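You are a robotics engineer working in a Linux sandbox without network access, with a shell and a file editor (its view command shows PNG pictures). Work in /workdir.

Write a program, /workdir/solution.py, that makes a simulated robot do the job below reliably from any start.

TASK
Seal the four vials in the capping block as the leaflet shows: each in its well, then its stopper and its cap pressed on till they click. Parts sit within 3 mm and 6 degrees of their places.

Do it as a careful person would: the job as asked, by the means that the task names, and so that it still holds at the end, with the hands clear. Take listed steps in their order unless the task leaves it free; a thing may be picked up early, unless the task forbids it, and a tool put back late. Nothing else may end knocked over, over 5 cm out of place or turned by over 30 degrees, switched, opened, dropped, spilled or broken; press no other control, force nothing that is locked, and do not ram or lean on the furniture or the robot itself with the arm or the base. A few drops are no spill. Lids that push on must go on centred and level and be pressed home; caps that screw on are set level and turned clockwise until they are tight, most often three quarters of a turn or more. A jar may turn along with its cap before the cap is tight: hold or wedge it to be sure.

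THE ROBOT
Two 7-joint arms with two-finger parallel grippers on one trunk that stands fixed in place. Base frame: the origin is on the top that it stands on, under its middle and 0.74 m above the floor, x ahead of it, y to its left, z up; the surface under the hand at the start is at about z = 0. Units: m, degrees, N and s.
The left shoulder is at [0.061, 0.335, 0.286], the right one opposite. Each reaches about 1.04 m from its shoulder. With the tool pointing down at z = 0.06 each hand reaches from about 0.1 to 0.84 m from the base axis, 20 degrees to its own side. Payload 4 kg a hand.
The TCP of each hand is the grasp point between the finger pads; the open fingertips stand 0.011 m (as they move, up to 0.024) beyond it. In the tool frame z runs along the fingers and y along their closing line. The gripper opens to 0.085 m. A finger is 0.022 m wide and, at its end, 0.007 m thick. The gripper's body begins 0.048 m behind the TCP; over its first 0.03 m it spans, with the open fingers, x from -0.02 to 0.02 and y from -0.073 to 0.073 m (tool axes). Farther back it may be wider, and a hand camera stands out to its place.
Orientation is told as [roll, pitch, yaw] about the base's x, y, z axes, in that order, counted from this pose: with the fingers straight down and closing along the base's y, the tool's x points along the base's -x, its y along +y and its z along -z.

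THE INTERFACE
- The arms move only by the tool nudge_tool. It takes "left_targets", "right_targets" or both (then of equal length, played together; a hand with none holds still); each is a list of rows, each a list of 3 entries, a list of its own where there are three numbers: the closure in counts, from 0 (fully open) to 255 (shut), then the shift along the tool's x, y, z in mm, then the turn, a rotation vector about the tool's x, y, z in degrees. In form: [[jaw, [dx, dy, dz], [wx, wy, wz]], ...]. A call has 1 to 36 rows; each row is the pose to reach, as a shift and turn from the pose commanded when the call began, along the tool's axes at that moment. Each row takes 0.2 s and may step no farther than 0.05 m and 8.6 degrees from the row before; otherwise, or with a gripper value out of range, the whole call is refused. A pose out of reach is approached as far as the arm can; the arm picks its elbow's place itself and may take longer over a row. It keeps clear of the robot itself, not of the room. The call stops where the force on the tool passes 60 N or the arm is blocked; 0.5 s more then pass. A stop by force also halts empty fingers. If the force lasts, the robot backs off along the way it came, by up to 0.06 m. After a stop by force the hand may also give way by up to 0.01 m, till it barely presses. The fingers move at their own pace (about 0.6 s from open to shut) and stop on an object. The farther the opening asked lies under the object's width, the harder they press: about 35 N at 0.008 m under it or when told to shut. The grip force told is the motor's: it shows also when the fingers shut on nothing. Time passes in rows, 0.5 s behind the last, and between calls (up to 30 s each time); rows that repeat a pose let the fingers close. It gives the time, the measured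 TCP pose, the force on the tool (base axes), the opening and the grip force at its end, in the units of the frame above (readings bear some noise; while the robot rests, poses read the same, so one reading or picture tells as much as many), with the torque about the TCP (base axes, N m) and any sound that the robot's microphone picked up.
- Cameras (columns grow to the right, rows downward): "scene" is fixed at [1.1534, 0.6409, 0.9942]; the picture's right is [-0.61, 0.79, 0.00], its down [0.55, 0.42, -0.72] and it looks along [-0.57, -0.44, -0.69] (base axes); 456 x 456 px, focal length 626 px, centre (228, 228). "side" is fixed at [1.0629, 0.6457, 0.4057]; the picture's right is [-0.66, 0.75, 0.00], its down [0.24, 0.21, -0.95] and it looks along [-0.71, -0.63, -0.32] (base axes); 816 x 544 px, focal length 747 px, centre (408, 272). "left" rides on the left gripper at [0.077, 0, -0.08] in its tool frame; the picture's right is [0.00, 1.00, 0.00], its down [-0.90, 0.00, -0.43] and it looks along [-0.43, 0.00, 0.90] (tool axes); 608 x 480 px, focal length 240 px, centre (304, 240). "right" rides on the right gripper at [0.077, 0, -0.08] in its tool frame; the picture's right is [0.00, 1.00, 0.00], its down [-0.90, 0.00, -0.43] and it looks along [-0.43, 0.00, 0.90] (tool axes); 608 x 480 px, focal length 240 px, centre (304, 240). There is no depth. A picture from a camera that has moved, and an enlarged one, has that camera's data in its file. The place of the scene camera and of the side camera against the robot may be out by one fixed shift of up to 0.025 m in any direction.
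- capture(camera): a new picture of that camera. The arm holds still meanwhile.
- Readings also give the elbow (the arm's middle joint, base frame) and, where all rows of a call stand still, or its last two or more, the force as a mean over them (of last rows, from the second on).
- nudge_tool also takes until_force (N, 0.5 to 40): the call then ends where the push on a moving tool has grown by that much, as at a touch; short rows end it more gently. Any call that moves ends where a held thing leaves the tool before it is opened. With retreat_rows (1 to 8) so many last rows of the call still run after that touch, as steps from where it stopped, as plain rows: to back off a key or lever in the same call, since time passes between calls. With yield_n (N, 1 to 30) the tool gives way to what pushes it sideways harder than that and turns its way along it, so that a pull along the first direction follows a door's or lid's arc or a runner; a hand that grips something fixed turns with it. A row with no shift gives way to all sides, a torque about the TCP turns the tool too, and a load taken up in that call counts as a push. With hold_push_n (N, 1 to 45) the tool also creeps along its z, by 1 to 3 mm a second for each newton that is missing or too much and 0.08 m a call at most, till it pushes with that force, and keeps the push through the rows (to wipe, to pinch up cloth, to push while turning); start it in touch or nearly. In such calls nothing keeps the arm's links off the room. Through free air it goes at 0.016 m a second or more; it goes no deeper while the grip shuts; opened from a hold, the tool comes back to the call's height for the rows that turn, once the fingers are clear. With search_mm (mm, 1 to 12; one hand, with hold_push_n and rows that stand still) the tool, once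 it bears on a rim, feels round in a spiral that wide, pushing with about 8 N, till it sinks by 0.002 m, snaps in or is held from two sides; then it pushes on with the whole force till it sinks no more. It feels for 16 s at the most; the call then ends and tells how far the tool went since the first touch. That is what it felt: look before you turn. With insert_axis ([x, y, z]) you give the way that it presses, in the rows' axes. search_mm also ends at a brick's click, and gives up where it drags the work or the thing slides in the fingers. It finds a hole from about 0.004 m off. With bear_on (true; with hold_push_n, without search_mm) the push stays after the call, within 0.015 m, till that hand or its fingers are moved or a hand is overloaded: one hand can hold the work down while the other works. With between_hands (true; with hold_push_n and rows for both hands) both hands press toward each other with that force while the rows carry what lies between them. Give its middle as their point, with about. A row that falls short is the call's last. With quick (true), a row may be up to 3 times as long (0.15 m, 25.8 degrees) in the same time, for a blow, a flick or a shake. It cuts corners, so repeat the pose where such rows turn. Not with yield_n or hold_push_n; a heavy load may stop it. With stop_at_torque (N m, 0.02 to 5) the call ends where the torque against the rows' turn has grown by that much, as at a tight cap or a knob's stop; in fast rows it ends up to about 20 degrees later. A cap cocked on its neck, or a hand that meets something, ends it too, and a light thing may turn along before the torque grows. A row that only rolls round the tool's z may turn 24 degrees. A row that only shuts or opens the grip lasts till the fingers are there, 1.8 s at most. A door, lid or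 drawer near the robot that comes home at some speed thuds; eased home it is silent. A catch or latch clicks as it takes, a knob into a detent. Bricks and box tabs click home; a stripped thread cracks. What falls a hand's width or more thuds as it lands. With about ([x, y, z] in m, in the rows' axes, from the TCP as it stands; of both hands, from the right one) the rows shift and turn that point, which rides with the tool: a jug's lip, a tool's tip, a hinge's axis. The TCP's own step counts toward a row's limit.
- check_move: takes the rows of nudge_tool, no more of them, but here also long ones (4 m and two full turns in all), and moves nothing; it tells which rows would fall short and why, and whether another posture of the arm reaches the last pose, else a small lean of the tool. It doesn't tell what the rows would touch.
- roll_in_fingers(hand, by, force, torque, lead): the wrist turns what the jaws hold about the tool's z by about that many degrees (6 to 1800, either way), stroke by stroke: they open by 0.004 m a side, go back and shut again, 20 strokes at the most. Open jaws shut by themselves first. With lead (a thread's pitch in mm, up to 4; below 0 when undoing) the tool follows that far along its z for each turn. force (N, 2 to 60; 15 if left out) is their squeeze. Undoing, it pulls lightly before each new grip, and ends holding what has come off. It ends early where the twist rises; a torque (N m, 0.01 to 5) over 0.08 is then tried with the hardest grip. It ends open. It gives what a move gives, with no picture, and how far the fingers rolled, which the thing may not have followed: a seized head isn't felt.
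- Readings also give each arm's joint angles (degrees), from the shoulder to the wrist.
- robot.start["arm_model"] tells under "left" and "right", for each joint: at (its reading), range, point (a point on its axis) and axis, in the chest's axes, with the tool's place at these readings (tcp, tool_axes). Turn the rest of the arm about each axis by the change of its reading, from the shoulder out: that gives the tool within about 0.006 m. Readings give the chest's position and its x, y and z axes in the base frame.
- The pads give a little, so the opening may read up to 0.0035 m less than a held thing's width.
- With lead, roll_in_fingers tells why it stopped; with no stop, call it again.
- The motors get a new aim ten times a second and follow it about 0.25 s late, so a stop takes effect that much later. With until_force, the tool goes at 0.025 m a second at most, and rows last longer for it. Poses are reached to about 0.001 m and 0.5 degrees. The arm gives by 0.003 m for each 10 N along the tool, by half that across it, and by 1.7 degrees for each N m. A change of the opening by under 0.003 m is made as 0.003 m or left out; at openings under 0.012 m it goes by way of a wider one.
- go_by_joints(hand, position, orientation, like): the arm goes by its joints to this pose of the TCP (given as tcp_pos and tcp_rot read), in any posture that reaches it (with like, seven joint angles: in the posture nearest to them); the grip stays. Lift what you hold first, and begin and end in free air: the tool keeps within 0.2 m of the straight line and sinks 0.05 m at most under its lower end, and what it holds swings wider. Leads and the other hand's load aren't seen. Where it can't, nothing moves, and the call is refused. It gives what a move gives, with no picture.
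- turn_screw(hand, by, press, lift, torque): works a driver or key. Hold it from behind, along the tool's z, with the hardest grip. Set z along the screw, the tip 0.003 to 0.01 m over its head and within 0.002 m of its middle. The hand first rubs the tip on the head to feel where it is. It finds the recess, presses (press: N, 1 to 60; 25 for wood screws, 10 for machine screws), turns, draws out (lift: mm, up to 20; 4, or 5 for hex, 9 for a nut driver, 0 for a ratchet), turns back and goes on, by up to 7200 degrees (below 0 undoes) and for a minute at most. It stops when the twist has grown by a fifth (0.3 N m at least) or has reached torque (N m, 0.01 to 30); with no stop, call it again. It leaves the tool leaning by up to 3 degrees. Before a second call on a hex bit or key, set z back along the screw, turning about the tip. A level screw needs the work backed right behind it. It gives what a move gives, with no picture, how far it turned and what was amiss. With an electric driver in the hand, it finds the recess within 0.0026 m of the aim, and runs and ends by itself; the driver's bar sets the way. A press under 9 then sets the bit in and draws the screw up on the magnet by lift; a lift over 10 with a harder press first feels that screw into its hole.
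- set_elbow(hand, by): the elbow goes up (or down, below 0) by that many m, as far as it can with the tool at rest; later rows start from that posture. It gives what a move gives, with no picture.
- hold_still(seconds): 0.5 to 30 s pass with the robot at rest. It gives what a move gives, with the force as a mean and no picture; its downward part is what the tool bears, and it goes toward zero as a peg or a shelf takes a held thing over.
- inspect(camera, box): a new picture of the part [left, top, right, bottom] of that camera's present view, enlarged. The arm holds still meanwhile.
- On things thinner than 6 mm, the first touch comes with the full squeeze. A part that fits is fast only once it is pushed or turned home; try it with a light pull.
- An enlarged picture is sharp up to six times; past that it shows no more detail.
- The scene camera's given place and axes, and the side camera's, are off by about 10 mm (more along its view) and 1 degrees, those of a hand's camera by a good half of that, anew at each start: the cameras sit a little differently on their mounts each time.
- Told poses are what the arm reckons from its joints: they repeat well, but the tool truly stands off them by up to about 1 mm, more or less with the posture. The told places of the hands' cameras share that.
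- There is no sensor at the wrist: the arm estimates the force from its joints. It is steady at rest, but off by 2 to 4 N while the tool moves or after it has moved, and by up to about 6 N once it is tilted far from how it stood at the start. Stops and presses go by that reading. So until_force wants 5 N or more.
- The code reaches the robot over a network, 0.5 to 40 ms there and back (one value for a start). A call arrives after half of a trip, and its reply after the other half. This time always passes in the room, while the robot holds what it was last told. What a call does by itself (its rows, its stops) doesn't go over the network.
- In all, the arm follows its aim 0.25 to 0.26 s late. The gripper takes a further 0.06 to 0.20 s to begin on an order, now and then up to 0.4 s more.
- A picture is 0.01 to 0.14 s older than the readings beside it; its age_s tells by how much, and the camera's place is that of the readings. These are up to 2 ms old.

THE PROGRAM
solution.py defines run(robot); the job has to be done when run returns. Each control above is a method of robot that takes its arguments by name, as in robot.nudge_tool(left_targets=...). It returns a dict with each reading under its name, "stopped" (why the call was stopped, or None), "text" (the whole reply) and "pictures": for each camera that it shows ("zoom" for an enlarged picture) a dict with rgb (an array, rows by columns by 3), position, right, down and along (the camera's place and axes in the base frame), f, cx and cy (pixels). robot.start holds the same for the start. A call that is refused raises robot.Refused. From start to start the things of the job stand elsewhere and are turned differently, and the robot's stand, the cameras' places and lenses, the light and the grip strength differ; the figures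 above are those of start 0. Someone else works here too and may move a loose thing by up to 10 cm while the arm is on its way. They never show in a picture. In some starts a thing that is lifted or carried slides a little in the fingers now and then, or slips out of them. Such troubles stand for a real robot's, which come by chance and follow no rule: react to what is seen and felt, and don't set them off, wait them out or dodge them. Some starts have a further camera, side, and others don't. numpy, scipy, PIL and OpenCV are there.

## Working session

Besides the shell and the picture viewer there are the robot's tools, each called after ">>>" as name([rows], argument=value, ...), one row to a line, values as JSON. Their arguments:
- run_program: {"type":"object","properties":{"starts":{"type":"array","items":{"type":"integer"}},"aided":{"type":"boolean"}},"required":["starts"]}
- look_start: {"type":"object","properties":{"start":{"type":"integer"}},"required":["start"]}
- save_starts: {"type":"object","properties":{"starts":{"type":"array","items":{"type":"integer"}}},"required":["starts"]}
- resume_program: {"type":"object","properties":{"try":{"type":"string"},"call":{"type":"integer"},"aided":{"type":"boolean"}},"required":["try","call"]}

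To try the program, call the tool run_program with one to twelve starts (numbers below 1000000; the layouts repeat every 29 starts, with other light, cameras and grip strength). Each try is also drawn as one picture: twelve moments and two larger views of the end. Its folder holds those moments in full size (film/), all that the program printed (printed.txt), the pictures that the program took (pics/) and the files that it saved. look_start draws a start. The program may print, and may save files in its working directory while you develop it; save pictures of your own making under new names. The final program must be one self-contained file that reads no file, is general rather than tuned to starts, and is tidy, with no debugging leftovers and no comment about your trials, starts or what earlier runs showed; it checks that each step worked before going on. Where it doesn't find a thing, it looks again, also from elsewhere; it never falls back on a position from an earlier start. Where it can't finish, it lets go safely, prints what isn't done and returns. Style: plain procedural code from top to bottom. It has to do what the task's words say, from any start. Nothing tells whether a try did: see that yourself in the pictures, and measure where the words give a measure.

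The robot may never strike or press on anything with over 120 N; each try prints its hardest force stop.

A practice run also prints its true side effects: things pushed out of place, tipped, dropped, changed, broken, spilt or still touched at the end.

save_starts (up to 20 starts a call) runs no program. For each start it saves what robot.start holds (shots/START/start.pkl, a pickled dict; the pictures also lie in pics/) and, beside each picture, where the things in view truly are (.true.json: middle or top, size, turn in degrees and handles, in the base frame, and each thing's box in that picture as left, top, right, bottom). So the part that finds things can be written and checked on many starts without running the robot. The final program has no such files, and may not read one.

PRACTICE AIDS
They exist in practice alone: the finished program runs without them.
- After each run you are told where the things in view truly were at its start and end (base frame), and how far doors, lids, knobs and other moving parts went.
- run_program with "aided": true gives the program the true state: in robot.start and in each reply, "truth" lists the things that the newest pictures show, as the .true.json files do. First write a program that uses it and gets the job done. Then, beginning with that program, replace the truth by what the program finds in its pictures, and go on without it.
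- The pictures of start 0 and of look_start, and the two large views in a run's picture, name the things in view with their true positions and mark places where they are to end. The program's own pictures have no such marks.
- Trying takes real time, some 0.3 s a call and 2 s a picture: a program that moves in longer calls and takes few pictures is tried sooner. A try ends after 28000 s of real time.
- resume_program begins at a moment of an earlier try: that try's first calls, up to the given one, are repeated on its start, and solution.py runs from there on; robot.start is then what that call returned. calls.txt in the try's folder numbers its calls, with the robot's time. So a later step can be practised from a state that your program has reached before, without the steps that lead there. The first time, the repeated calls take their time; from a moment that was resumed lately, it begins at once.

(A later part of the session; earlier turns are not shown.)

```bash
cd /workdir && cat src/e_job.py
```

```text
# ---------------------------------------------------------------- finding things

def missing_kinds():
    """The kinds of which fewer parts are known on the bench than the wells still need."""
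    kinds = []
    for kind, part in PARTS.items():
        needed = sum(ring == part['ring'] and done <= stage_of(kind) for (_, ring), done in zip(WELLS, state['done']))
        known = sum(thing['kind'] == kind for thing in state['parts'] + [*filter(None, state['load'].values())])
        kinds += [kind] * (needed - known)
    return kinds


def extend_work_area(places):
    state['ground'] += places
    state['area'] = ConvexHull(state['ground']).equations


def add_part(kind, at, up=UP):
    """Enter a part on the bench, with the radius and the height of a post that encloses it."""
    radius, height = PARTS[kind]['radius'], PARTS[kind]['height']
    size = (radius, height) if abs(up[2]) > 0.99 else (np.hypot(radius, height / 2), 2 * radius)
    state['parts'].append(dict(kind=kind, at=at, up=up, size=size, cost=None))
    return state['parts'][-1]


def remove_part(part):
    state['parts'] = [p for p in state['parts'] if p is not part]


def vacant(at):
    """Whether a place on the bench is taken by nothing that is known."""
    return gap_to_block(np.r_[at, 0]) > 0.008 and all(np.hypot(*(at - p['at'])) > 0.025 for p in state['parts'])


def take_stock(sightings, views):
    """Enter the block and the missing parts where several views agree on them. Tells whether all is known."""
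    groups = [g for g in gather(sightings, 0.008) if len(g['seen']) > 1]
    block, wells = block_among(groups)
    if len(wells) > 2:
        if state['block'] is not None:
            block[2] = state['block'][2] + wrap(2 * (block[2] - state['block'][2])) / 2
        state.update(block=block, block_found=True)
        extend_work_area([block[:2] + turn_z(block[2])[:2, :2] @ (BLOCK_HALF * corner)
                          for corner in itertools.product((-1, 1), repeat=2)])
    if not state['block_found']:
        return False
    for group in groups:
        if group['kind'] in missing_kinds() and vacant(group['at']) and convincing(group, views):
            extend_work_area([add_part(group['kind'], group['at'])['at']])
    log('stock', state['block'], [(p['kind'], p['at']) for p in state['parts']], missing_kinds())
    return not missing_kinds()


def turned_views(robot, hand, swing, out):
    """Views from one place high over the bench, with the hand turned all the way round."""
    sense = 1 if to_polar(hand, state['pose'][hand])[3] > 0 else -1
    for turn in sense * np.arange(150, -151, -60):
        if travel(robot, hand, from_polar(hand, [swing, out, HIGH_Z, turn, 0]), None if state['load'][hand] else 0):
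            yield snapshot(robot, hand)


def close_views(robot, hand, point):
    """Views of a point from close by, each from another side."""
    eyes = []
    for pose in vantages(hand, point):
        eye = pose[:3] + axes_of(pose) @ CAMERA_PLACE
        if all(np.linalg.norm(eye - before) > 0.09 for before in eyes):
            eyes.append(eye)
            if travel(robot, hand, pose, 0):
                yield snapshot(robot, hand)


def lookouts(stops, near):
    """The stops of both hands as (hand, swing, distance), the nearest to a place first."""
    found = [(hand, swing * SIDE[hand], out) for hand in HANDS for swing, out in stops]
    return sorted(found, key=lambda s: np.hypot(*(from_polar(s[0], [*s[1:], 0, 0, 0])[:2] - near)))


def survey(robot):
    """Find the block and the twelve parts, and learn from the same views how the cameras sit."""
    swing, out = FIRST_STOP
    for hand in HANDS:
        rise(robot, hand, HIGH_Z)
    for hand in 2 * sorted(HANDS, key=lambda h: -SIDE[h] * state['pose'][h][1]):
        untwist(robot, hand)
        turn = 150 if to_polar(hand, state['pose'][hand])[3] > 0 else -150
        travel(robot, hand, from_polar(hand, [swing * SIDE[hand], out, HIGH_Z, turn, 0]), 0)
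    state['overview'] = [view for hand in HANDS for view in turned_views(robot, hand, swing * SIDE[hand], out)]
    sightings = [s for view in state['overview'] for s in spot(view, LOOKS)]
    calibrate(HANDS, sightings, (0.035, 0.015, 0.008))
    centre = np.median([g['at'] for g in gather(sightings, 0.008) if len(g['seen']) > 1] or [[0.3, 0]], 0)
    stops = lookouts(OTHER_STOPS, centre)
    while not take_stock(sightings, state['overview']) and stops:
        hand, swing, out = stops.pop(0)
        take_turn(robot, hand)
        views = list(turned_views(robot, hand, swing, out))
        state['overview'] += views
        sightings += [s for view in views for s in spot(view, LOOKS)]
        calibrate(HANDS, sightings, (0.025, 0.012, 0.008))
        state.update(parts=[], ground=[np.zeros(2)], block=None, block_found=False)
    if not state['block_found']:
        raise Stuck('not found: the block')
    for hand in sorted(HANDS, key=lambda h: -np.hypot(*(BASE[h] - state['block'][:2]))):
        tune_camera(robot, hand, sightings)
    while missing_kinds():
        search(robot, state['active'], state['block'][:2])


def tune_camera(robot, hand, sightings):
    """Refine a camera's mount from four close views of the block, each with the hand turned another way."""
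    take_turn(robot, hand)
    sense = 1 if to_polar(hand, state['pose'][hand])[3] > 0 else -1
    places = [well_place(index) for index in range(4)] + [p['at'] for p in state['parts']]
    close = []
    for index, turn in enumerate(sense * np.array([135, 45, -45, -135])):
        polar = [[*to_polar(hand, np.r_[at, 0, 0, 0])[:2], z, turn + more, 0]
                 for at in places for z in (0.16, 0.21) for more in (-20, 0, 20)]
        poses = from_polar(hand, polar)
        cost = (risk(*survey_poses(hand, poses, 0), least=0.02) + 5 * poses[:, 2]
                + 8 * np.linalg.norm(poses[:, :2] - well_place((1, 0, 3, 2)[index]), axis=1))
        if np.isfinite(cost.min()) and travel(robot, hand, poses[cost.argmin()], 0):
            close += spot(snapshot(robot, hand), LOOKS)
    if close:
        calibrate((hand,), sightings + close, (0.025, 0.012, 0.005))
    log('mount', hand, len(close), state['mount'][hand])


def examine(robot, kind, near, seen_standing):
    """Look at a place from several sides, and enter a part of a kind if one rests there. Tells whether one does."""
    point, unknown = np.r_[near, 0.01], dict(at=near, size=(0.05, PARTS[kind]['height']))
    state['parts'].append(unknown)
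    hand = min(HANDS, key=lambda h: (len(vantages(h, point)) < 20, h != state['active']))
    take_turn(robot, hand)
    views = list(itertools.islice(close_views(robot, hand, point), 3))
    remove_part(unknown)
    at, up, fit = fit_pose(views, kind, near) if views else (near, UP, 0)
    log('note', 'examined', kind, near, at, up, fit, seen_standing, len(views))
    if fit < 0.68:
        groups = gather([s for view in views for s in spot(view, [kind], 0.32)], 0.008)
        places = [g['at'] for g in groups if len(g['seen']) > 1 and np.hypot(*(g['at'] - near)) < 0.04]
        if not (places or seen_standing):
            return False
        at, up = places[0] if places else near, UP
    if not vacant(at):
        return False
    if stage_of(kind) and up[2] > 0.5 and any(hollowness(view, kind, at) > 0.1 for view in views):
        up = -UP
    extend_work_area([add_part(kind, at, up)['at']])
    return True


def leads(kind, near, sightings, views, examined):
    """Places where a lost part may rest, the likeliest first, each with whether it was clearly seen standing."""
    standing = [g for g in gather(sightings, 0.008) if vacant(g['at'])]
    patches = gather([s for view in views for s in blotches(view, kind)], 0.025)
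    patches.sort(key=lambda g: np.hypot(*(g['at'] - near)) + 0.5 / len(g['seen']))
    doubtful = [g['at'] for g in standing if len(g['seen']) > 2][:2] + [g['at'] for g in patches if len(g['seen']) > 1]
    return [(g['at'], True) for g in standing if convincing(g, views)] + [
        (at, False) for at in doubtful
        if vacant(at) and np.hypot(*(at - near)) < 0.45 and all(np.hypot(*(at - before)) > 0.02 for before in examined)]


def search(robot, hand, near, dropped=False):
    """Look again for the block or a part that has gone from a place: first from above it, then from elsewhere.

    A part that was dropped, or is not seen standing, is examined closely, as it may have fallen over."""
    swing, out = to_polar(hand, np.r_[near, 0, 0, 0])[:2]
    stops = [(hand, swing, np.clip(out, 0.3, 0.55)), *lookouts((FIRST_STOP, *OTHER_STOPS), near)]
    kinds = missing_kinds()[:1] if state['block_found'] else RING_KINDS
    sightings, views, examined, known = [], [], [], len(state['parts'])
    for looker, swing, out in [stop for stop in stops if not state['load'][other(stop[0])]][:7]:
        take_turn(robot, looker)
        for view in turned_views(robot, looker, swing, out):
            views.append(view)
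            sightings += spot(view, kinds)
            if not dropped and (take_stock(sightings, views) or len(state['parts']) > known):
                return
        if not state['block_found']:
            continue
        for at, seen_standing in leads(kinds[0], near, sightings, views, examined)[:4]:
            examined.append(at)
            if examine(robot, kinds[0], at, seen_standing):
                return
    raise Stuck('not found: the %s' % (kinds[0] if state['block_found'] else 'block'))


def sight_part(view, part):
    """Correct the place of a part by a close view. Tells whether the part is still there."""
    for group in gather(spot(view, [part['kind']], 0.32), 0.005):
        if np.hypot(*(group['at'] - part['at'])) < 0.008:
            log('pick', part['kind'], part['at'], group['at'])
            part['at'] = group['at']
            return True
    # Glare, shadow or a like background can spoil a part's colours, but its outline still shows.
    at, fit = pinpoint(view, part['kind'], part['at'], 0.003)
    there = fit > 0.43 and np.hypot(*(at - part['at'])) < 0.0025
    log('pick', part['kind'], part['at'], at if there else None)
    log('note', 'by outline', fit, there)
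    if there:
        part['at'] = at
    return there


# ---------------------------------------------------------------- taking and placing

def holds(hand):
    load = state['load'][hand]
    return load is not None and abs(width(hand) - load['span']) < 0.004


def pick(robot, plan):
    """From the look pose, take the part and lift it. Tells whether the fingers closed on it."""
    hand, part, kind = plan['hand'], plan['part'], plan['part']['kind']
    height = PARTS[kind]['height']
    if not hidden_from(state['pose'][hand], np.r_[part['at'], height]) and not sight_part(snapshot(robot, hand), part):
        return False
    _, above, down = stations(kind, part['at'], 0, height, plan['take'], plan['tilt'])
    shift_to(robot, hand, above)
    if not hidden_from(above, np.r_[part['at'], height]):
        at, fit = pinpoint(snapshot(robot, hand), kind, part['at'], 0.003)
        log('again', (at - part['at']) * 1000, fit)
        if fit < 0.2 or np.hypot(*(at - part['at'])) > 0.0025:
            return False
    shift_to(robot, hand, down, 0.006, until_force=12)
    if miss(hand, down)[0] < 0.003:
        set_fingers(robot, hand, open_for(kind, -0.004))
        state['load'][hand] = load_at(kind, np.r_[part['at'], 0], UP, *tool(hand))
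    if not holds(hand):
        let_go(robot, hand, kind, above[2])
        return False
    if hidden_from(down, np.r_[part['at'], height]):
        shift_to(robot, hand, above, 0.012)
    sense_slide(snapshot(robot, hand))
    shift_to(robot, hand, above, 0.012)
    return True


def let_go(robot, hand, kind, height):
    """Open the fingers and rise straight to a height."""
    state['load'][hand] = None
    set_fingers(robot, hand, max(open_for(kind, 0.005), width(hand)))
    rise(robot, hand, height, 0.02)


def set_down_here(robot, hand):
    """Lower the held part straight down till it bears, however it sits in the fingers, and let go of it."""
    start = state['pose'][hand]
    shift_to(robot, hand, raised(start, -start[2]), 0.005, until_force=7)
    let_go(robot, hand, state['load'][hand]['kind'], start[2])


def lower(robot, hand, at, seat, view):
    """From the look pose, lower the held part till it bears. Tells how far its foot then is above the seat's floor."""
    load, look = state['load'][hand], state['pose'][hand]
    if not sense_slide(view):
        return np.inf
    hover = pose_with(np.r_[at, seat[1] + 0.008], load['foot'], *look[3:])
    shift_to(robot, hand, raised(hover, max(look[2] - hover[2], 0)))
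    shift_to(robot, hand, hover, 0.02)
    for _ in range(3):
        if not holds(hand):
            return np.inf
        free = shift_to(robot, hand, pose_with(np.r_[at, seat[0] - 0.0015], sure_foot(load), *look[3:]), 0.004,
                        until_force=7)
        doubtful = free or foot_height(hand) - seat[0] > 0.002
        if holds(hand) and doubtful and not sense_slide(snapshot(robot, hand)):
            return np.inf
        log('lower', hand, (foot_height(hand) - seat[0]) * 1000)
        if not free or foot_height(hand) - seat[0] < 0.001:
            break
    return foot_height(hand) - seat[0]


def sure_foot(load):
    """The held part's foot with only a short slide counted, as a slide sideways looks like a long one down."""
    return load['foot'] - [0, 0, max(load['slid'] - (0.003 if stage_of(load['kind']) else 0.006), 0)]


def foot_height(hand):
    place, axes = tool(hand)
    return (place + axes @ sure_foot(state['load'][hand]))[2]


def carry(robot, plan, at, seat):
    """Bring the held part to the look pose over a place, at the planned yaw or else another."""
    hand, kind = plan['hand'], plan['part']['kind']
    ways = approaches(hand, kind, at, *seat, plan['tilt'], True)
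    planned = [yaw for _, yaw in ways if abs(wrap(yaw - plan['put'])) < 1]
    for yaw in planned + [yaw for _, yaw in ways[::3][:5]]:
        look, above, down = stations(kind, at, *seat, yaw, plan['tilt'])
        if not holds(hand) or travel(robot, hand, look, None, (above, down)):
            return holds(hand)
    return False


def set_on_bench(robot, plan, at):
    """Set the held part down on the bench. Tells whether it stands there."""
    hand, kind = plan['hand'], plan['part']['kind']
    if not carry(robot, plan, at, (0, PARTS[kind]['height'])):
        return False
    look = state['pose'][hand]
    if lower(robot, hand, at, (0, 0.01), snapshot(robot, hand)) < 0.008 and holds(hand):
        let_go(robot, hand, kind, look[2])
        add_part(kind, at)
        return True
    if holds(hand):
        shift_to(robot, hand, stations(kind, at, 0, PARTS[kind]['height'], *look[3:])[1], 0.02)
        set_down_here(robot, hand)
    return False


def set_in_well(robot, plan):
    """Set the held part in its place in a well and let go of it. Tells whether it sits there."""
    hand, well, kind = plan['hand'], plan['well'], plan['part']['kind']
    for _ in range(3):
        if not carry(robot, plan, well_place(well), plan['seat']):
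            return False
        look, view = state['pose'][hand], snapshot(robot, hand)
        at = find_well(view, well)
        if at is not None:
            break
        state['block_found'] = False
        search(robot, hand, state['block'][:2])
    else:
        return False
    state['block'][:2] += at - well_place(well)
    top = find_top(view, kind_for(well, stage_of(kind) - 1), at) if stage_of(kind) else None
    plan['target'], state['clicks'] = at if top is None else top, 0
    height = lower(robot, hand, plan['target'], plan['seat'], view)
    slipped = not holds(hand)
    if not slipped and height > (0.0035 if stage_of(kind) else 0.008):
        rise(robot, hand, look[2], 0.02)
        return False
    let_go(robot, hand, kind, look[2])
    return not slipped or find_top(snapshot(robot, hand), kind, plan['target']) is not None


def press(robot, plan):
    """Press a stopper or a cap home with the shut fingertips. Tells whether it clicked."""
    hand, kind = plan['hand'], plan['part']['kind']
    look, top = state['pose'][hand], plan['seat'][0] + PARTS[kind]['height']
    tip = np.array([-0.011 * np.sign(plan['tilt']), 0, fingertip(0)])
    touch = pose_with(np.r_[plan['target'], top], tip, *look[3:])
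    set_fingers(robot, hand, 0)
    for force in (26, 34, 40):
        shift_to(robot, hand, raised(touch, 0.005))
        met_nothing = shift_to(robot, hand, raised(touch, -0.03), 0.003, until_force=force)
        log('pressed', hand, (state['pose'][hand][2] - touch[2]) * 1000, state['clicks'])
        if state['clicks'] or met_nothing:
            break
    shift_to(robot, hand, look, 0.02)
    return state['clicks'] > 0


# ---------------------------------------------------------------- standing up what has fallen

def turn_over(robot, hand, load, take, put):
    """From above a fallen part, take it and set it down in another pose; if that cannot be reached, where it was."""
    kind = load['kind']
    shift_to(robot, hand, take, 0.008, until_force=12)
    if miss(hand, take)[0] < 0.004:
        set_fingers(robot, hand, open_for(kind, -0.009))
    if 0.55 < width(hand) / load['span'] < 1.1:
        state['load'][hand] = dict(load, span=width(hand))
        shift_to(robot, hand, raised(take, 0.07), 0.012)
    for down in (put, take):
        if holds(hand) and travel(robot, hand, raised(down, 0.07), None, (down,)):
            shift_to(robot, hand, raised(down, 0.02), 0.02)
            shift_to(robot, hand, raised(down, -0.004), 0.004, until_force=7)
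            break
    else:
        if holds(hand):
            raise Stuck('no way to set the %s down' % kind)
    let_go(robot, hand, kind, state['pose'][hand][2] + 0.07)


def stand_up(robot, fallen):
    """Bring a fallen part a step nearer to standing upright, and see how it rests then."""
    kind, part = fallen['kind'], PARTS[fallen['kind']]
    spots = [fallen['at'], *free_spots(part['radius'] + 0.01)]
    ways = sorted((way for at in spots for way in tumbles(fallen, at)), key=lambda way: way[0])
    log('tumbles', kind, fallen['at'], fallen['up'], len(spots), [way[0] for way in ways[:3]])
    foot = np.r_[fallen['at'], middle_height(kind, lean_of(fallen))] - fallen['up'] * part['height'] / 2
    for _, hand, take, put in ways[:40]:
        load = load_at(kind, foot, fallen['up'], take[:3], axes_of(take))
        if not routes(hand, raised(take, 0.07), raised(put, 0.07), load['span'], load, parking(other(hand))):
            continue
        take_turn(robot, hand)
        if travel(robot, hand, raised(take, 0.07), open_for(kind, 0.01), (take,)):
            log('tumble', hand, take, put)
            remove_part(fallen)
            turn_over(robot, hand, load, take, put)
            search(robot, hand, state['pose'][hand][:2], dropped=True)
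            # On its rim a cap looks alike either way round, but the hand knows how it was left.
            found = state['parts'][-1]
            if stage_of(kind) and abs(found['up'][2]) < 0.5 and found['up'] @ axes_of(put) @ load['up'] < 0:
                found['up'] = -found['up']
            return
    raise Stuck('no way to stand the fallen %s up' % kind)


# ---------------------------------------------------------------- the job

def perform(robot, plan):
    """Carry out one transfer. Tells whether it got as far as the part, so that the plans have to be made anew."""
    hand, part, well, kind = plan['hand'], plan['part'], plan['well'], plan['part']['kind']
    take, put, ways = carries(plan)
    if not ways:
        return False
    log('plan', kind, part['at'], well, hand, plan['tilt'], plan['take'], plan['put'], plan['cost'], plan['target'])
    take_turn(robot, hand)
    top, there = np.r_[part['at'], PARTS[kind]['height']], True
    if hidden_from(take[0], top):
        there = any(sight_part(view, part) for view in itertools.islice(close_views(robot, hand, top), 2))
    if there and not (travel(robot, hand, take[0], open_for(kind, 0.008), take[1:])
                      and any(controller_accepts(robot, hand, np.array([take[0], *way, *put])) for way in ways[:3])):
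        return False
    state['failures'].append((part['at'], (hand, plan['tilt'])))
    remove_part(part)
    if not (there and pick(robot, plan)):
        search(robot, hand, part['at'])
    elif not (set_on_bench(robot, plan, plan['target']) if well is None else set_in_well(robot, plan)):
        put_back(robot, plan)
    elif well is not None and (not stage_of(kind) or press(robot, plan)):
        state['done'][well] += 1
    elif well is not None:
        print('The %s did not click; it may have fallen off.' % kind)
        search(robot, hand, plan['target'], dropped=True)
    return True


def put_back(robot, plan):
    """After a transfer that went wrong, set the part back on the bench, or find it if it has slipped out."""
    hand, part = plan['hand'], plan['part']
    if set_on_bench(robot, dict(plan, put=plan['take']), part['at']):
        return
    if holds(hand):
        raise Stuck('no way to set the %s down' % part['kind'])
    place = tool(hand)[0]
    let_go(robot, hand, part['kind'], place[2] + 0.03)
    search(robot, hand, place[:2], dropped=True)


def plans():
    """All that could be done next, the most pressing first: awkward parts are moved while there is room."""
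    for part in state['parts']:
        if part['cost'] is None:
            part['cost'] = cost_in_its_turn(part, part['at'])
        if part['cost'] > 4.5:
            yield from [t for t in relays(part) if t['cost'] < part['cost']][:8]
    due = [part for part in state['parts'] if stage_of(part['kind']) == min(state['done'])]
    yield from sorted((t for part in due for t in deliveries(part)), key=lambda t: t['cost'])[:40]
    yield from sorted((t for part in due for t in relays(part)), key=lambda t: t['cost'])[:40]


def withdraw(robot):
    """Set down whatever is still held, and take both hands clear."""
    for hand in HANDS:
        if holds(hand):
            set_down_here(robot, hand)
        state['load'][hand] = None
    for hand in sorted(HANDS, key=lambda h: h != state['active']):
        if miss(hand, parking(hand))[0] > 0.02 and not travel(robot, hand, parking(hand)):
            rise(robot, hand, 0.2)


def seal_vials(robot):
    survey(robot)
    for _ in range(40):
        if min(state['done']) == len(ROLES):
            return
        fallen = [part for part in state['parts'] if lean_of(part) > 10]
        if fallen:
            stand_up(robot, fallen[0])
        elif not any(perform(robot, plan) for plan in plans()):
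            raise Stuck('no way to bring a %s to its well' % ROLES[min(state['done'])])


def run(robot):
    state.update(reading=robot.start, aim={}, pose={}, active=None, clicks=0, opening=dict.fromkeys(HANDS, 0.085),
                 load=dict.fromkeys(HANDS), mount=dict.fromkeys(HANDS, np.zeros(7)),
                 block=None, block_found=False, parts=[], done=[0] * 4, ground=[np.zeros(2)],
                 failures=[], bumps=[])
    for hand in HANDS:
        adopt_measured_pose(hand)
    for step in (seal_vials, withdraw):
        try:
            step(robot)
        except (Stuck, robot.Refused) as trouble:
            print('Stopped:', trouble)
    for number, done in enumerate(state['done'], 1):
        if done < len(ROLES):
            print('Not done in well %d: %s' % (number, ', '.join(ROLES[done:])))
    if min(state['done']) == len(ROLES):
        print('All four vials are sealed.')
```

```bash
cd /workdir && tail -60 runs/045_start447/log.txt | sed -E 's/ +/ /g' | cut -c1-220; ls runs/045_start447/pics | tail -12
```

```text
 INHAND right -0.50 0.76 0.68 TRUE [ 0.3 0.4 -1.6] tilt 2
 LOWER right 1.39
 276.9 r n1 {'until_force': 7} -> [ 0.158 0.084 0.097 247.5 12. ] err [-0.1 0.6 2.9] F[-2.0, -0.2, 4.3] w0.0264 g35 elb0.034 
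 shot 62
 INHAND right -0.50 0.76 0.68 TRUE [ 0.3 0.4 -1.6] tilt 2
 LOWER right 1.39
 277.7 r n1 {'until_force': 7} -> [ 0.158 0.084 0.097 247.5 12. ] err [-0.1 0.6 2.9] F[-2.0, -0.3, 4.6] w0.0264 g36 elb0.034 
 shot 63
 INHAND right -0.50 0.75 0.69 TRUE [ 0.3 0.4 -1.6] tilt 2
 LOWER right 1.39
 279.2 r n1 -> [ 0.158 0.084 0.097 247.5 12. ] err [-0.2 0.5 2.9] F[-1.0, 0.5, 0.1] w0.0368 g0 elb0.034 
 280.3 r n3 -> [ 0.158 0.084 0.152 247.5 12. ] err [ 0.2 -0.2 -0.3] F[-0.7, 0.1, 0.2] w0.0368 g0 elb0.036 
 281.5 r n1 -> [ 0.158 0.084 0.152 247.5 12. ] err [ 0.3 -0.2 -0.3] F[-0.4, -0.1, 0.7] w0.0000 g29 elb0.036 
 282.4 r n2 -> [ 0.162 0.093 0.112 247.5 12. ] err [-0.7 -0.2 -1.5] F[-0.6, 0.1, -0.3] w0.0000 g29 elb0.036 
 284.4 r n12 {'until_force': 26} -> [ 0.162 0.093 0.077 247.5 12. ] err [ 0.1 1.4 29.2] F[-1.0, 0.1, 1.1] w0.0000 g26 elb0.044 stopped in row 8 (right hand): the force on the tool changed by as much as was asked; the com
 PRESSED right -0.76 1
 285.7 r n3 -> [ 0.158 0.084 0.152 247.5 12. ] err [-0.2 -1.5 0.1] F[-0.8, 0.3, -0.9] w0.0000 g29 elb0.037 
 PLAN blue cap [0.155 0.247] 0 right -12 -172.50 172.50 1.12 [0.259 0.18 ]
 289.5 r n10 -> [ 0.162 0.248 0.094 187.5 -12. ] err [-0.1 -0.9 -0.2] F[0.6, -0.4, -0.7] w0.0525 g0 elb0.021 
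 shot 64
 PICK blue cap [0.155 0.247] [0.156 0.248]
 290.4 r n2 -> [ 0.159 0.248 0.048 -172.5 -12. ] err [-0.7 0.2 -0.5] F[1.3, -0.4, 0.1] w0.0525 g0 elb0.021 
 shot 65
 AGAIN [-0.149 0.374] 0.52
 291.8 r n4 {'until_force': 12} -> [ 0.159 0.248 0.027 -172.5 -12. ] err [ 0. -0.3 0. ] F[0.3, 0.2, 0.6] w0.0525 g0 elb0.022 
 293.2 r n1 -> [ 0.159 0.248 0.027 -172.5 -12. ] err [ 0. -0.1 1. ] F[0.2, -0.3, -0.5] w0.0360 g35 elb0.024 
 shot 66
 INHAND right -1.00 0.45 0.35 TRUE [-1.7 -0.2 0.4] tilt 0
 294.2 r n2 -> [ 0.159 0.248 0.048 -172.5 -12. ] err [-0.1 -0.2 0.7] F[1.8, -0.7, -0.3] w0.0360 g35 elb0.022 
 295.9 r n6 -> [ 0.266 0.179 0.178 172.5 -12. ] err [-0.5 -0.4 -0. ] F[-0.7, 0.4, -1.2] w0.0360 g36 elb0.012 
 shot 67
 RINGS [ 0.439 -0.188] 0.69 175 0.96
 TOP orange stopper [0.096 0.528] 0.62
 INHAND right 0.75 0.50 0.36 TRUE [-1.5 0.3 0.3] tilt 0
 296.7 r n1 -> [ 0.263 0.18 0.178 172.5 -12. ] err [-0.3 -0.1 -0.6] F[-0.8, -0.4, -0.7] w0.0360 g36 elb0.011 
 297.8 r n3 -> [ 0.263 0.18 0.134 172.5 -12. ] err [-0.2 0.1 0.3] F[0.1, -0.7, 0.6] w0.0360 g35 elb0.012 
 299.5 r n5 {'until_force': 7} -> [ 0.263 0.18 0.115 172.5 -12. ] err [-0.2 -0.3 5.7] F[0.5, -0.7, -2.1] w0.0360 g35 elb0.012 stopped in row 5 (right hand): the force on the tool changed by as much as was asked; the comm
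 shot 68
 INHAND right 0.75 0.46 0.37 TRUE [-1.6 0.2 0.5] tilt 1
 LOWER right 4.18
 300.7 r n3 -> [ 0.263 0.18 0.178 172.5 -12. ] err [0.3 0.5 0.1] F[0.1, -0.5, -1.9] w0.0360 g35 elb0.011 
 302.7 r n5 -> [ 0.163 0.249 0.094 187.5 -12. ] err [ 0.3 3.3 13.6] F[1.5, -3.7, 19.0] w0.0360 g35 elb0.022 
 NOTE bump [ 0.16 0.25 0.11 -172.26 -11.8 ]
 305.9 r n13 -> [ 0.163 0.252 0.35 -172.264 -11.801] err [ 0.6 -1. -12.9] F[-0.8, -0.1, -2.3] w0.0360 g36 elb0.013 
 308.1 r n7 -> [ 0.163 0.249 0.094 187.5 -12. ] err [ 0.4 2.9 12.6] F[0.3, -2.3, 19.0] w0.0360 g36 elb0.023 
 NOTE bump [ 0.16 0.25 0.11 -172.38 -12.2 ]
 311.2 r n13 -> [ 0.163 0.252 0.35 -172.385 -12.2 ] err [ -1.1 -0.6 -12.8] F[0.0, -0.2, -1.4] w0.0360 g35 elb0.011 
 315.4 r n17 -> [ 0.157 0.241 0.094 97.5 -12. ] err [-1. 2.7 9.9] F[-2.6, -0.5, 14.1] w0.0360 g35 elb0.040 
 NOTE bump [ 0.16 0.24 0.1 97.44 -12.7 ]
 318.7 r n13 -> [ 0.156 0.244 0.35 97.444 -12.7 ] err [ 0. 0. -9.6] F[-1.0, -0.1, -1.3] w0.0360 g35 elb0.036 
 323.3 r n19 -> [ 0.162 0.251 0.094 210. -12. ] err [0.8 1.9 9. ] F[1.6, -4.0, 15.3] w0.0360 g36 elb0.016 
 NOTE bump [ 0.16 0.25 0.1 -150.1 -12.1 ]
 326.4 r n13 -> [ 0.162 0.253 0.35 -150.1 -12.1 ] err [ -1.4 -1.8 -20. ] F[-0.2, -0.4, -1.6] w0.0360 g35 elb0.038 
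 328.7 r n7 -> [ 0.161 0.252 0.094 217.5 -12. ] err [1.2 1.3 8. ] F[0.2, -1.8, 13.6] w0.0360 g36 elb0.019 
 330.4 r n21 {'until_force': 7} -> [ 0.162 0.254 0. -142.42 -11.7 ] err [ 0.3 -0.9 102.5] F[-0.3, 0.5, 1.2] w0.0360 g35 elb0.059 stopped in row 3 (right hand): the force on the tool changed by as much as was asked; the c
 331.3 r n1 -> [ 0.163 0.253 0.102 -142.42 -11.7 ] err [-1.2 -0.5 -0.3] F[-0.2, -0.2, 0.4] w0.0456 g0 elb0.019 
 332.0 r n1 -> [ 0.163 0.253 0.104 -142.42 -11.7 ] err [-0.8 -0.3 0. ] F[-0.2, -0.3, 0.2] w0.0456 g0 elb0.018 
 336.1 r n13 -> [ 0.259 -0.173 0.258 170.716 -11.7 ] err [1.6 1.6 2.2] F[-0.2, 0.0, -0.9] w0.0456 g0 elb0.003 
 339.2 r n13 -> [ 0.317 -0.636 0.44 130. 0. ] err [0.8 0.9 2.4] F[-0.9, 0.5, 0.3] w0.0456 g0 elb0.071 
cpu 30
288_right.json
288_right.png
299_right.json
299_right.png
301_right.json
301_right.png
304_right.json
304_right.png
308_right.json
308_right.png
312_right.json
312_right.png
```

```bash
cd /workdir && cat src/a_head.py src/a2.py src/c_move.py src/d2.py
```

```text
"""Seal four vials in the capping block: first the vials, then the stoppers, then the caps."""
import itertools

import cv2
import numpy as np
from scipy import ndimage
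from scipy.optimize import least_squares, minimize
from scipy.spatial import ConvexHull
from scipy.spatial.transform import Rotation

# ---------------------------------------------------------------- the job (metres, degrees, newtons)

# hold: the height at which a part is gripped; profile: its outline as (radius, z), from the foot up.
PARTS = {
    'clear vial': dict(role='vial', ring='blue', radius=0.0245, height=0.088, hold=0.060,
                       profile=((0.0245, 0), (0.0245, 0.066), (0.014, 0.077), (0.016, 0.088))),
    'amber vial': dict(role='vial', ring='red', radius=0.0210, height=0.070, hold=0.052,
                       profile=((0.021, 0), (0.021, 0.048), (0.012, 0.059), (0.0138, 0.070))),
    'orange stopper': dict(role='stopper', ring='blue', radius=0.0155, height=0.012, hold=0.0060,
                           profile=((0.0105, 0), (0.0105, 0.008), (0.0153, 0.008), (0.0153, 0.012))),
    'black stopper': dict(role='stopper', ring='red', radius=0.0135, height=0.012, hold=0.0060,
                          profile=((0.0088, 0), (0.0088, 0.008), (0.0133, 0.008), (0.0133, 0.012))),
    'blue cap': dict(role='cap', ring='blue', radius=0.0180, height=0.014, hold=0.0035,
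                     profile=((0.0175, 0), (0.0175, 0.014))),
    'red cap': dict(role='cap', ring='red', radius=0.0160, height=0.014, hold=0.0035,
                    profile=((0.0154, 0), (0.0154, 0.014))),
}
ROLES = ('vial', 'stopper', 'cap')
WELLS = ((-0.102, 'blue'), (-0.034, 'red'), (0.034, 'red'), (0.102, 'blue'))
RINGS = {'blue': (0.0272, 0.0312), 'red': (0.0237, 0.0277)}
MOUTH_Z = {'blue': 0.094, 'red': 0.076}
BLOCK_HALF = np.array([0.14, 0.038])
BLOCK_TOP, WELL_FLOOR = 0.026, 0.006

# ---------------------------------------------------------------- the robot

HANDS = ('left', 'right')
SIDE = {'left': -1, 'right': 1}
BASE = {'left': np.array([0.06, 0.33]), 'right': np.array([0.06, -0.33])}
SHOULDER_Z, UPPER_ARM, FOREARM, WRIST_TO_TCP = 0.2858, 0.4208, 0.3143, 0.3095
JOINT_LOW = np.array([-165, -6, 14, -80, -100, -166])
JOINT_HIGH = np.array([165, 110, 142, 80, 110, 166])
TOOL_DOWN = np.diag([-1.0, 1.0, -1.0])
UP = np.array([0.0, 0.0, 1.0])
HIGH_Z = 0.35
YAWS = np.arange(-180, 180, 7.5)
TILTS = (0, 12, -12, 24, -24, 33, -33)
CAMERA_PLACE = np.array([0.077, 0.0, -0.080])
LOOK_OFFSET = np.array([0.010, 0.0, 0.080])
MOUNT_PLAY = np.array([0.007, 0.007, 0.012, 0.012, 0.012, 0.012, 0.006])

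FIRST_STOP = (22, 0.31)
OTHER_STOPS = ((-45, 0.33), (-100, 0.30), (62, 0.30), (-150, 0.30), (20, 0.55))

state = {}


class Stuck(Exception):
    """The job cannot go on."""


# ---------------------------------------------------------------- how things look
# trait: the mix of log colours in which a thing stands out; on, off: circles (radius, z) on it and beside it;
# least: the share of such a circle that has to stand out; edges: circles (radius, z, half) where its outline is;
# sharp: how sharp that has to be if few views show it; red, hue, shade, mottle: the bounds of its colour;
# bands: the edges of a vial's label; paint, painted: the colour that shows when it lies, and between which bands.

BLUE, RED, PALE = np.array([-1, 0, 1]), np.array([1, -0.5, -0.5]), np.ones(3) / 3
ALL, NEAR, FAR = 0, 1, -1
ANY = (-np.inf, np.inf)
LOOKS = {
    'clear vial': dict(trait=PALE / 0.3, on=(0.0133, 0.088), off=((0.0195, 0.088), (0.007, 0.088)), hollow=True,
                       edges=((0.016, 0.088, ALL), (0.0108, 0.088, ALL)),
                       bands=tuple((0.0245, z, NEAR) for z in (0.0225, 0.0265, 0.0505, 0.0625)),
                       paint=BLUE / 0.4, painted=(0, 1, 0, 1, 0),
                       least=0.62, red=(-0.2, 0.2), hue=ANY, shade=(0.25, 1.15), mottle=0.15),
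    'amber vial': dict(trait=RED / 0.3, on=(0.015, 0.048), off=((0.027, 0.060), (0.027, 0.002)),
                       edges=((0.01375, 0.070, ALL), (0.009, 0.070, ALL), (0.0208, 0.045, FAR)),
                       bands=tuple((0.021, z, NEAR) for z in (0.022, 0.0245, 0.0375, 0.044)), painted=(1, 1, 0, 1, 1),
                       least=0.86, red=(0.18, 0.92), hue=(0.05, 0.42), shade=(-1.1, -0.15), mottle=0.6),
    'orange stopper': dict(trait=RED / 0.5, on=(0.0115, 0.012), off=((0.0195, 0.012), (0.0195, 0.005)),
                           edges=((0.0151, 0.012, FAR), (0.0151, 0.008, NEAR)),
                           least=0.86, red=(0.5, 1.3), hue=(0.2, 0.42), shade=(-0.35, 0.3), mottle=0.12),
    'black stopper': dict(trait=-PALE / 0.25, on=(0.0100, 0.012), off=((0.0170, 0.012), (0.0170, 0.005)),
                          edges=((0.0131, 0.012, FAR), (0.0131, 0.008, NEAR)),
                          least=0.66, red=(-0.17, 0.17), hue=ANY, shade=(-0.95, -0.3), mottle=0.1, sharp=0.6),
    'blue cap': dict(trait=BLUE / 0.5, on=(0.014, 0.014), off=((0.022, 0.014), (0.022, 0)),
                     edges=((0.0173, 0.014, FAR), (0.0173, 0, NEAR)),
                     least=0.86, red=(-1.2, -0.25), hue=ANY, shade=(-0.45, 0.4), mottle=0.15),
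    'red cap': dict(trait=RED / 0.5, on=(0.012, 0.014), off=((0.020, 0.014), (0.020, 0)),
                    edges=((0.0152, 0.014, FAR), (0.0152, 0, NEAR)),
                    least=0.86, red=(0.3, 1.6), hue=(-0.15, 0.15), shade=(-0.55, 0.4), mottle=0.15),
    'blue ring': dict(trait=BLUE / 0.3, on=(0.0292, 0.026), off=((0.0345, 0.026), (0.023, 0.026)), hollow=True,
                      edges=((0.0274, 0.026, ALL), (0.0313, 0.026, ALL)),
                      least=0.35, red=ANY, hue=ANY, shade=ANY, mottle=1),
    'red ring': dict(trait=RED / 0.3, on=(0.0257, 0.026), off=((0.031, 0.026), (0.020, 0.026)), hollow=True,
                     edges=((0.0240, 0.026, ALL), (0.0277, 0.026, ALL)),
                     least=0.35, red=ANY, hue=ANY, shade=ANY, mottle=1),
}
RING_KINDS = ('blue ring', 'red ring')


# ---------------------------------------------------------------- moving

def tool(hand):
    """The measured place and axes of a hand's TCP."""
    reading = state['reading']
    turn = Rotation.from_euler('xyz', reading[hand + '_tcp_rot'], degrees=True).as_matrix()
    return np.array(reading[hand + '_tcp_pos']), turn @ TOOL_DOWN


def width(hand):
    return state['reading'][hand + '_grip_width']


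def bumped(hand):
    reading = state['reading']
    return 'force' in str(reading['stopped']) or np.linalg.norm(reading[hand + '_contact_force']) > 14


def adopt_measured_pose(hand):
    place, axes = tool(hand)
    upright = axes @ TOOL_DOWN
    yaw = np.degrees(np.arctan2(-upright[0, 1], upright[1, 1]))
    tilt = np.degrees(np.arctan2(-upright[2, 0], upright[2, 2]))
    state['aim'][hand], state['pose'][hand] = (place, axes), np.r_[place, yaw, tilt]


def miss(hand, pose):
    """By how many metres and degrees a hand is off a pose."""
    place, axes = tool(hand)
    return np.linalg.norm(place - pose[:3]), np.degrees(Rotation.from_matrix(axes.T @ axes_of(pose)).magnitude())


def rows_for(hand, poses):
    place, axes = state['aim'][hand]
    jaw = int(round(255 * (1 - state['opening'][hand] / 0.085)))
    shifts = 1000 * (poses[:, :3] - place) @ axes
    turns = Rotation.from_matrix(axes.T @ axes_of(poses)).as_rotvec(degrees=True)
    for k in range(1, len(turns)):
        if np.linalg.norm(turns[k] - turns[k - 1]) > 180:
            turns[k] *= 1 - 360 / np.linalg.norm(turns[k])
    return [[jaw, shift.tolist(), turn.tolist()] for shift, turn in zip(shifts, turns)]


def paced(hand, poses, step=0.04):
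    """A path cut into rows that are short enough for the tool and for each joint."""
    poses = poses.copy()
    poses[:, 3] = np.unwrap(poses[:, 3], period=360)
    d = np.diff(poses, axis=0)
    effort = np.maximum.reduce([np.linalg.norm(d[:, :3], axis=1) / step, np.hypot(d[:, 3], d[:, 4]) / 8,
                                np.abs(wrap(np.diff(posture(hand, poses)[0], axis=0))).max(1) / 10])
    total = np.r_[0, np.cumsum(effort + 1e-9)]
    marks = np.linspace(0, total[-1], int(np.ceil(total[-1])) + 1)[1:]
    return np.stack([np.interp(marks, total, column) for column in poses.T], 1)


def send(robot, hand, poses, **options):
    """One call through the poses. Tells whether it ran to its end."""
    reply = robot.nudge_tool(**{hand + '_targets': rows_for(hand, poses)}, **options)
    state['reading'] = reply
    state['clicks'] += 'snap' in str(reply.get('heard'))
    goal, goal_axes = poses[-1], axes_of(poses[-1])
    place, axes = tool(hand)
    off, turned = miss(hand, goal)
    whole = not reply['stopped'] and off < 0.008 and turned < 3
    log('send', hand, goal, len(poses), options, reply)
    if whole:
        # Rows count from the commanded pose, which is not told: keep its estimate near what is measured.
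        trust = 0 if options else 0.4
        turn = Rotation.from_rotvec(trust * Rotation.from_matrix(axes @ goal_axes.T).as_rotvec()).as_matrix()
        state['aim'][hand], state['pose'][hand] = (goal[:3] + trust * (place - goal[:3]), turn @ goal_axes), goal
    elif options and turned < 3:
        state['aim'][hand], state['pose'][hand] = (place, goal_axes), np.r_[place, goal[3:]]
    else:
        adopt_measured_pose(hand)
    return whole


def follow(robot, hand, poses, step=0.04, **options):
    rows = paced(hand, poses, step)
    return all(send(robot, hand, part, **options) for part in np.array_split(rows, int(np.ceil(len(rows) / 21))))


def shift_to(robot, hand, pose, step=0.04, **options):
    start = state['pose'][hand].copy()
    start[3] = pose[3] + wrap(start[3] - pose[3])
    return follow(robot, hand, line(start, pose, 8), step, **options)


def rise(robot, hand, height, step=0.04):
    pose = state['pose'][hand]
    shift_to(robot, hand, raised(pose, max(height - pose[2], 0.001)), step)


def set_fingers(robot, hand, opening):
    state['opening'][hand] = opening
    send(robot, hand, state['pose'][hand][None])


def controller_accepts(robot, hand, poses):
    rows = paced(hand, poses)
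    rows = rows[np.unique(np.linspace(0, len(rows) - 1, 30).round().astype(int))]
    text = robot.check_move(**{hand + '_targets': rows_for(hand, rows)})['text']
    log('check', hand, text)
    return 'fall short' not in text


def keep_elbow_up(robot, hand):
    planned = posture(hand, state['pose'][hand])[1]
    if np.linalg.norm(planned - state['reading'][hand + '_elbow']) > 0.09:
        state['reading'] = robot.set_elbow(hand=hand, by=0.2)
        log('elbow', hand, planned, state['reading'])


def joints_off(hand, pose):
    """The seven joint angles that the plans assume for an untilted pose, and how far the arm's are from them."""
    swing, lean, bend, _, pitch, roll = posture(hand, pose)[0]
    joints = np.array([SIDE[hand] * swing, lean, 0, bend, 0, pitch, -SIDE[hand] * roll])
    return joints, np.abs(joints - state['reading'][hand + '_joint angles'])


def untwist(robot, hand):
    """If the arm has got into another posture than the plans assume, bring it back. Tells whether it moved."""
    pose = state['pose'][hand]
    log('joints', hand, np.array(state['reading'][hand + '_joint angles']), joints_off(hand, pose)[0])
    if joints_off(hand, pose)[1][[0, 1, 2, 6]].max() < 50:
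        return False
    rise(robot, hand, HIGH_Z + 0.04)
    if state['pose'][hand][2] > HIGH_Z:
        goal = from_polar(hand, [0, 0.33, HIGH_Z + 0.04, np.clip(to_polar(hand, pose)[3], -120, 120), 0])
        try:
            state['reading'] = robot.go_by_joints(hand=hand, position=goal[:3].tolist(),
                                                  orientation=[0, 0, float(wrap(goal[3]))],
                                                  like=joints_off(hand, goal)[0].tolist())
        except robot.Refused as refusal:
            print('The %s arm keeps its posture: %s' % (hand, refusal))
        adopt_measured_pose(hand)
        log('untwisted', hand, state['reading']['time_s'], np.array(state['reading'][hand + '_joint angles']))
    return True


def travel(robot, hand, goal, opening=None, onward=()):
    """Go to a pose by the best clear route on which the onward poses stay in reach. Tells whether it arrived."""
    if opening is not None:
        state['opening'][hand] = opening
    for _ in range(3):
        room = max(state['opening'][hand], width(hand))
        ways = routes(hand, state['pose'][hand], goal, room, state['load'][hand])[:4]
        way = next((w for _, w in ways if controller_accepts(robot, hand, np.array([*w, *onward]))), None)
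        if way is None and not (ways and untwist(robot, hand)):
            return False
        arrived = way is not None and follow(robot, hand, way)
        if state['load'][hand] and not holds(hand):
            return False
        if way is not None and bumped(hand):
            state['bumps'].append((state['pose'][hand][:2], 0.04, state['pose'][hand][2] + 0.03))
            log('note', 'bump', state['pose'][hand])
            rise(robot, hand, HIGH_Z, 0.02)
            return False
        keep_elbow_up(robot, hand)
        if arrived:
            return True
    return False


def take_turn(robot, hand):
    """Park the other arm, so that this one has the bench to itself."""
    idle = other(hand)
    if miss(idle, parking(idle))[0] > 0.02 and not travel(robot, idle, parking(idle), 0):
        raise Stuck('the %s arm found no way to its parking place' % idle)
    state['active'] = hand


# ---------------------------------------------------------------- seeing what has fallen

def paint_of(view, kind):
    """Where a view stands out from the ground in the colour of a kind of part, from 0 to 1."""
    look = LOOKS[kind]
    trait = view['colours'] @ look.get('paint', look['trait'])
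    ground = cv2.resize(ndimage.median_filter(trait[::12, ::12], 15), trait.shape[::-1])
    if look['trait'] @ PALE < -1:
        # Shadows are dark too, but longer than the part in some direction.
        half = int(2 * PARTS[kind]['radius'] * view['f'] / view['place'][2])
        for x, y, _ in np.rint(half * spokes(32)[:16]).astype(int).tolist():
            stroke = cv2.line(np.zeros((2 * half + 1,) * 2, np.uint8), (half - x, half - y), (half + x, half + y), 1)
            ground = np.maximum(ground, cv2.morphologyEx(trait, cv2.MORPH_OPEN, stroke))
        trait = np.where(np.abs(view['colours'] @ RED) < 0.2, trait, ground)
    r, g, b = np.moveaxis(np.exp(view['colours']), -1, 0)
    hue, (low, high) = (g - b) / np.maximum(r - b, 1), look['hue'] if stage_of(kind) else ANY
    return np.clip(2 * (trait - ground) - 1.2, 0, 1) * (hue > low - 0.05) * (hue < high + 0.05)


def blotches(view, kind):
    """Sightings of patches in a part's colour and about its size that no known thing accounts for."""
    radius, gap, sightings = PARTS[kind]['radius'], 3 if stage_of(kind) else 9, []
    patches = cv2.morphologyEx(np.uint8(paint_of(view, kind) > 0.5), cv2.MORPH_CLOSE, np.ones((gap, gap)))
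    _, _, stats, middles = cv2.connectedComponentsWithStats(patches)
    for area, pixel in zip(stats[1:, cv2.CC_STAT_AREA], middles[1:]):
        point = np.r_[on_level(view, pixel, 0.7 * radius), 0.7 * radius]
        size = area * (np.linalg.norm(point - view['place']) / view['f']) ** 2 / radius ** 2
        if 0.7 < size < 14 and in_sight(view, point) and not hidden(view['place'], point):
            sightings.append(dict(view=view, kind=kind, z=point[2], pixel=pixel, blur=0.005))
    return sightings


def likeness(view, paint, kind, middle, up):
    """How well the paint in a view matches a part with its middle at a point and its axis along up, from 0 to 1."""
    part, look = PARTS[kind], LOOKS[kind]
    bands = [z for _, z, _ in look.get('bands', ())]
    radii, heights = np.array(part['profile']).T
    cuts = np.unique([*heights, *bands])
    circles = (np.interp(cuts, heights, radii)[:, None, None] * spokes(16)
               + (cuts[:, None, None] - part['height'] / 2) * UP)
    pixels = project(view, middle + circles @ frame_about(up))
    left, top = np.maximum(pixels.min((0, 1)).astype(int) - 8, 0)
    right, bottom = np.maximum(pixels.max((0, 1)).astype(int) + 9, 0)
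    seen = paint[top:bottom, left:right]
    if not seen.size:
        return 0
    drawn, centres = np.zeros(seen.shape, np.uint8), (cuts[1:] + cuts[:-1]) / 2
    for k in np.argsort(-np.abs((view['place'] - middle) @ up + part['height'] / 2 - centres)):
        corners = cv2.convexHull(np.int32(16 * (pixels[k:k + 2].reshape(-1, 2) - [left, top])))
        painted = look.get('painted', (1,))[np.searchsorted(bands, centres[k])]
        cv2.fillConvexPoly(drawn, corners, 255 * painted, cv2.LINE_AA, 4)
    shared = np.minimum(drawn / 255, seen).sum()
    return shared / max(drawn.sum() / 255 + seen.sum() - shared, 1)


def fit_pose(views, kind, near):
    """The place and axis with which a part, standing or lying, fits some views best, and how well it fits."""
    paints = [paint_of(view, kind) for view in views]

    def axis(lean, heading):
        return turn_z(heading) @ turn_y(lean) @ UP

    def misfit(x, lean):
        middle = np.r_[near + x[:2] / 1000, middle_height(kind, lean)]
        return -np.mean([likeness(*pair, kind, middle, axis(lean, 3 * x[2])) for pair in zip(views, paints)])

    fits = []
    for lean, heading in [(0, 0), *((90, heading) for heading in range(0, 120, 10))]:
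        start = min((np.array([x, y, heading]) for x in range(-24, 25, 8) for y in range(-24, 25, 8)),
                    key=lambda x: misfit(x, lean))
        best = minimize(misfit, start, (lean,), 'Nelder-Mead',
                        options=dict(initial_simplex=start + 4 * np.eye(4, 3), xatol=0.3, fatol=0.003))
        fits.append((near + best.x[:2] / 1000, axis(lean, 3 * best.x[2]), -best.fun))
    log('fits', [round(f[2], 2) for f in fits])
    return max(fits, key=lambda fit: fit[2])


def hollowness(view, kind, at):
    """By how much the top of a stopper or cap is darker toward its rim, as it is when the part lies upside down."""
    top, radius = np.r_[at, PARTS[kind]['height'] - 0.004], PARTS[kind]['radius']
    middle, rim = (sample(view, top + share * radius * spokes(24)) @ PALE for share in (0.3, 0.75))
    return np.median(middle) - np.median(rim)
```

```bash
cd /workdir && cat pn.py | head -40; ls runs/045_start447; tail -30 runs/045_start447/calls.txt | cut -c1-260; cat src/y_log.py
```

```text
import cv2,glob,sys
from mont import *
# pn.py cols run n n n   (picture file numbers), optional crop via env
import os
cols=int(sys.argv[1]); run=glob.glob('runs/'+sys.argv[2]+'*')[0]; ims=[]
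for k in sys.argv[3:]:
    im=cv2.imread(glob.glob(run+'/pics/%03d_*.png'%int(k))[0])
    if os.environ.get('CROP'):
        l,t,r,b=map(int,os.environ['CROP'].split(',')); im=im[t:b,l:r]
    ims.append(im)
w=1600//cols if os.environ.get('CROP') else min(1600//cols,608)
cv2.imwrite('v/c.png',montage(ims,cols,size=(w,w*ims[0].shape[0]//ims[0].shape[1]),labels=sys.argv[3:]))
calls.txt
film
film.png
log.txt
pics
printed.txt
rec.pkl
solution.py
271 293.2 s capture
272 294.2 s nudge_tool
273 294.2 s check_move
274 295.9 s nudge_tool
275 295.9 s capture
276 296.7 s nudge_tool
277 297.8 s nudge_tool
278 299.5 s nudge_tool
279 299.5 s capture
280 300.7 s nudge_tool
281 300.7 s check_move
282 302.7 s nudge_tool
283 305.9 s nudge_tool
284 306.2 s check_move
285 308.1 s nudge_tool
286 311.2 s nudge_tool
287 311.5 s check_move
288 315.4 s nudge_tool
289 318.7 s nudge_tool
290 319.0 s check_move
291 323.3 s nudge_tool
292 326.4 s nudge_tool
293 326.8 s check_move
294 328.7 s nudge_tool
295 330.4 s nudge_tool
296 331.3 s nudge_tool
297 332.0 s nudge_tool
298 332.2 s check_move
299 336.1 s nudge_tool
300 339.2 s nudge_tool


import pickle,traceback,time
NAME={'large clear vial':'clear vial','small amber vial':'amber vial','orange vial stopper':'orange stopper','black vial stopper':'black stopper','blue vial cap':'blue cap','red vial cap':'red cap'}
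REC=[]; LINES=[]; TRUTH=[None]
np.set_printoptions(precision=3,suppress=True,linewidth=250)
def fmt(x):
    if isinstance(x,(float,np.floating)): return '%.2f'%x
    if isinstance(x,(list,tuple)): return '['+' '.join(fmt(y) for y in x)+']'
    if isinstance(x,np.ndarray): return np.array2string(x,precision=3 if x.size and np.abs(x).max()<1 else 2).replace('\n','')
    return str(x)
def log(kind,*a):
    if kind=='send':
        hand,pose,n,opt,r=a; p,ax=tool(hand); q=posture(hand,pose)
        LINES.append('%6.1f %s n%d %s -> %s err %s F%s w%.4f g%.0f elb%.3f %s %s'%(r['time_s'],hand[0],n,opt or '',pose.round(3),((p-pose[:3])*1000).round(1),r[hand+'_contact_force'],r[hand+'_grip_width'],r[hand+'_gripper_force'],np.linalg.norm(q[1]-r[hand+'_elbow']),r['stopped'] or '',r.get('heard') or ''))
    elif kind=='check':
        if 'fall short' in a[1]: LINES.append('   check '+a[1][a[1].find('('):][:120])
    elif kind=='elbow': LINES.append('   elbow '+fmt([a[1],a[2][a[0]+'_elbow']]))
    elif kind=='shot':
        h=a[0]; LINES.append('   shot %d'%len(REC))
        REC.append(dict(hand=h,tool=tool(h),width=width(h),truth=TRUTH[0],pos=a[1]['position'],poses=dict(state['pose']),done=list(state['done']),mount=dict(state['mount']),load=state['load'][h] and dict(state['load'][h]),block=None if state['block'] is None else state['block'].copy(),parts=[(p.get('kind'),p['at']) for p in state['parts']]))
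    else:
        s=''
        if kind=='inhand' and TRUTH[0]:
            L=state['load'][a[0]]; pl,ax=tool(a[0]); c=[t for t in TRUTH[0] if NAME.get(t['name'])==L['kind']]
            if c:
                t=min(c,key=lambda t:np.linalg.norm(t['centre']-pl)); s=' TRUE %s tilt %s'%((((t['centre']-PARTS[L['kind']]['height']/2*UP-pl)@ax-L['foot'])*1000).round(1),t['tilt'])
        if kind=='stock': a=(a[0],len(a[1]),a[2])+((a[1],) if len(a[1])==12 else ())
        LINES.append('  %s %s%s'%(kind.upper(),' '.join(fmt(x) for x in a),s))
_run=run
class Spy:
    def __init__(s,r): s.r=r
    def __getattr__(s,n): return getattr(s.r,n)
    def capture(s,**k):
        x=s.r.capture(**k); TRUTH[0]=x.get('truth'); return x
def run(robot):
    t0=time.process_time()
    try: _run(Spy(robot))
    except Exception:
        LINES.append(traceback.format_exc()); print('CRASH',traceback.format_exc()[-100:])
    finally:
        LINES.append('cpu %.0f'%(time.process_time()-t0))
        pickle.dump(REC,open('rec.pkl','wb')); open('log.txt','w').write('\n'.join(LINES))
```

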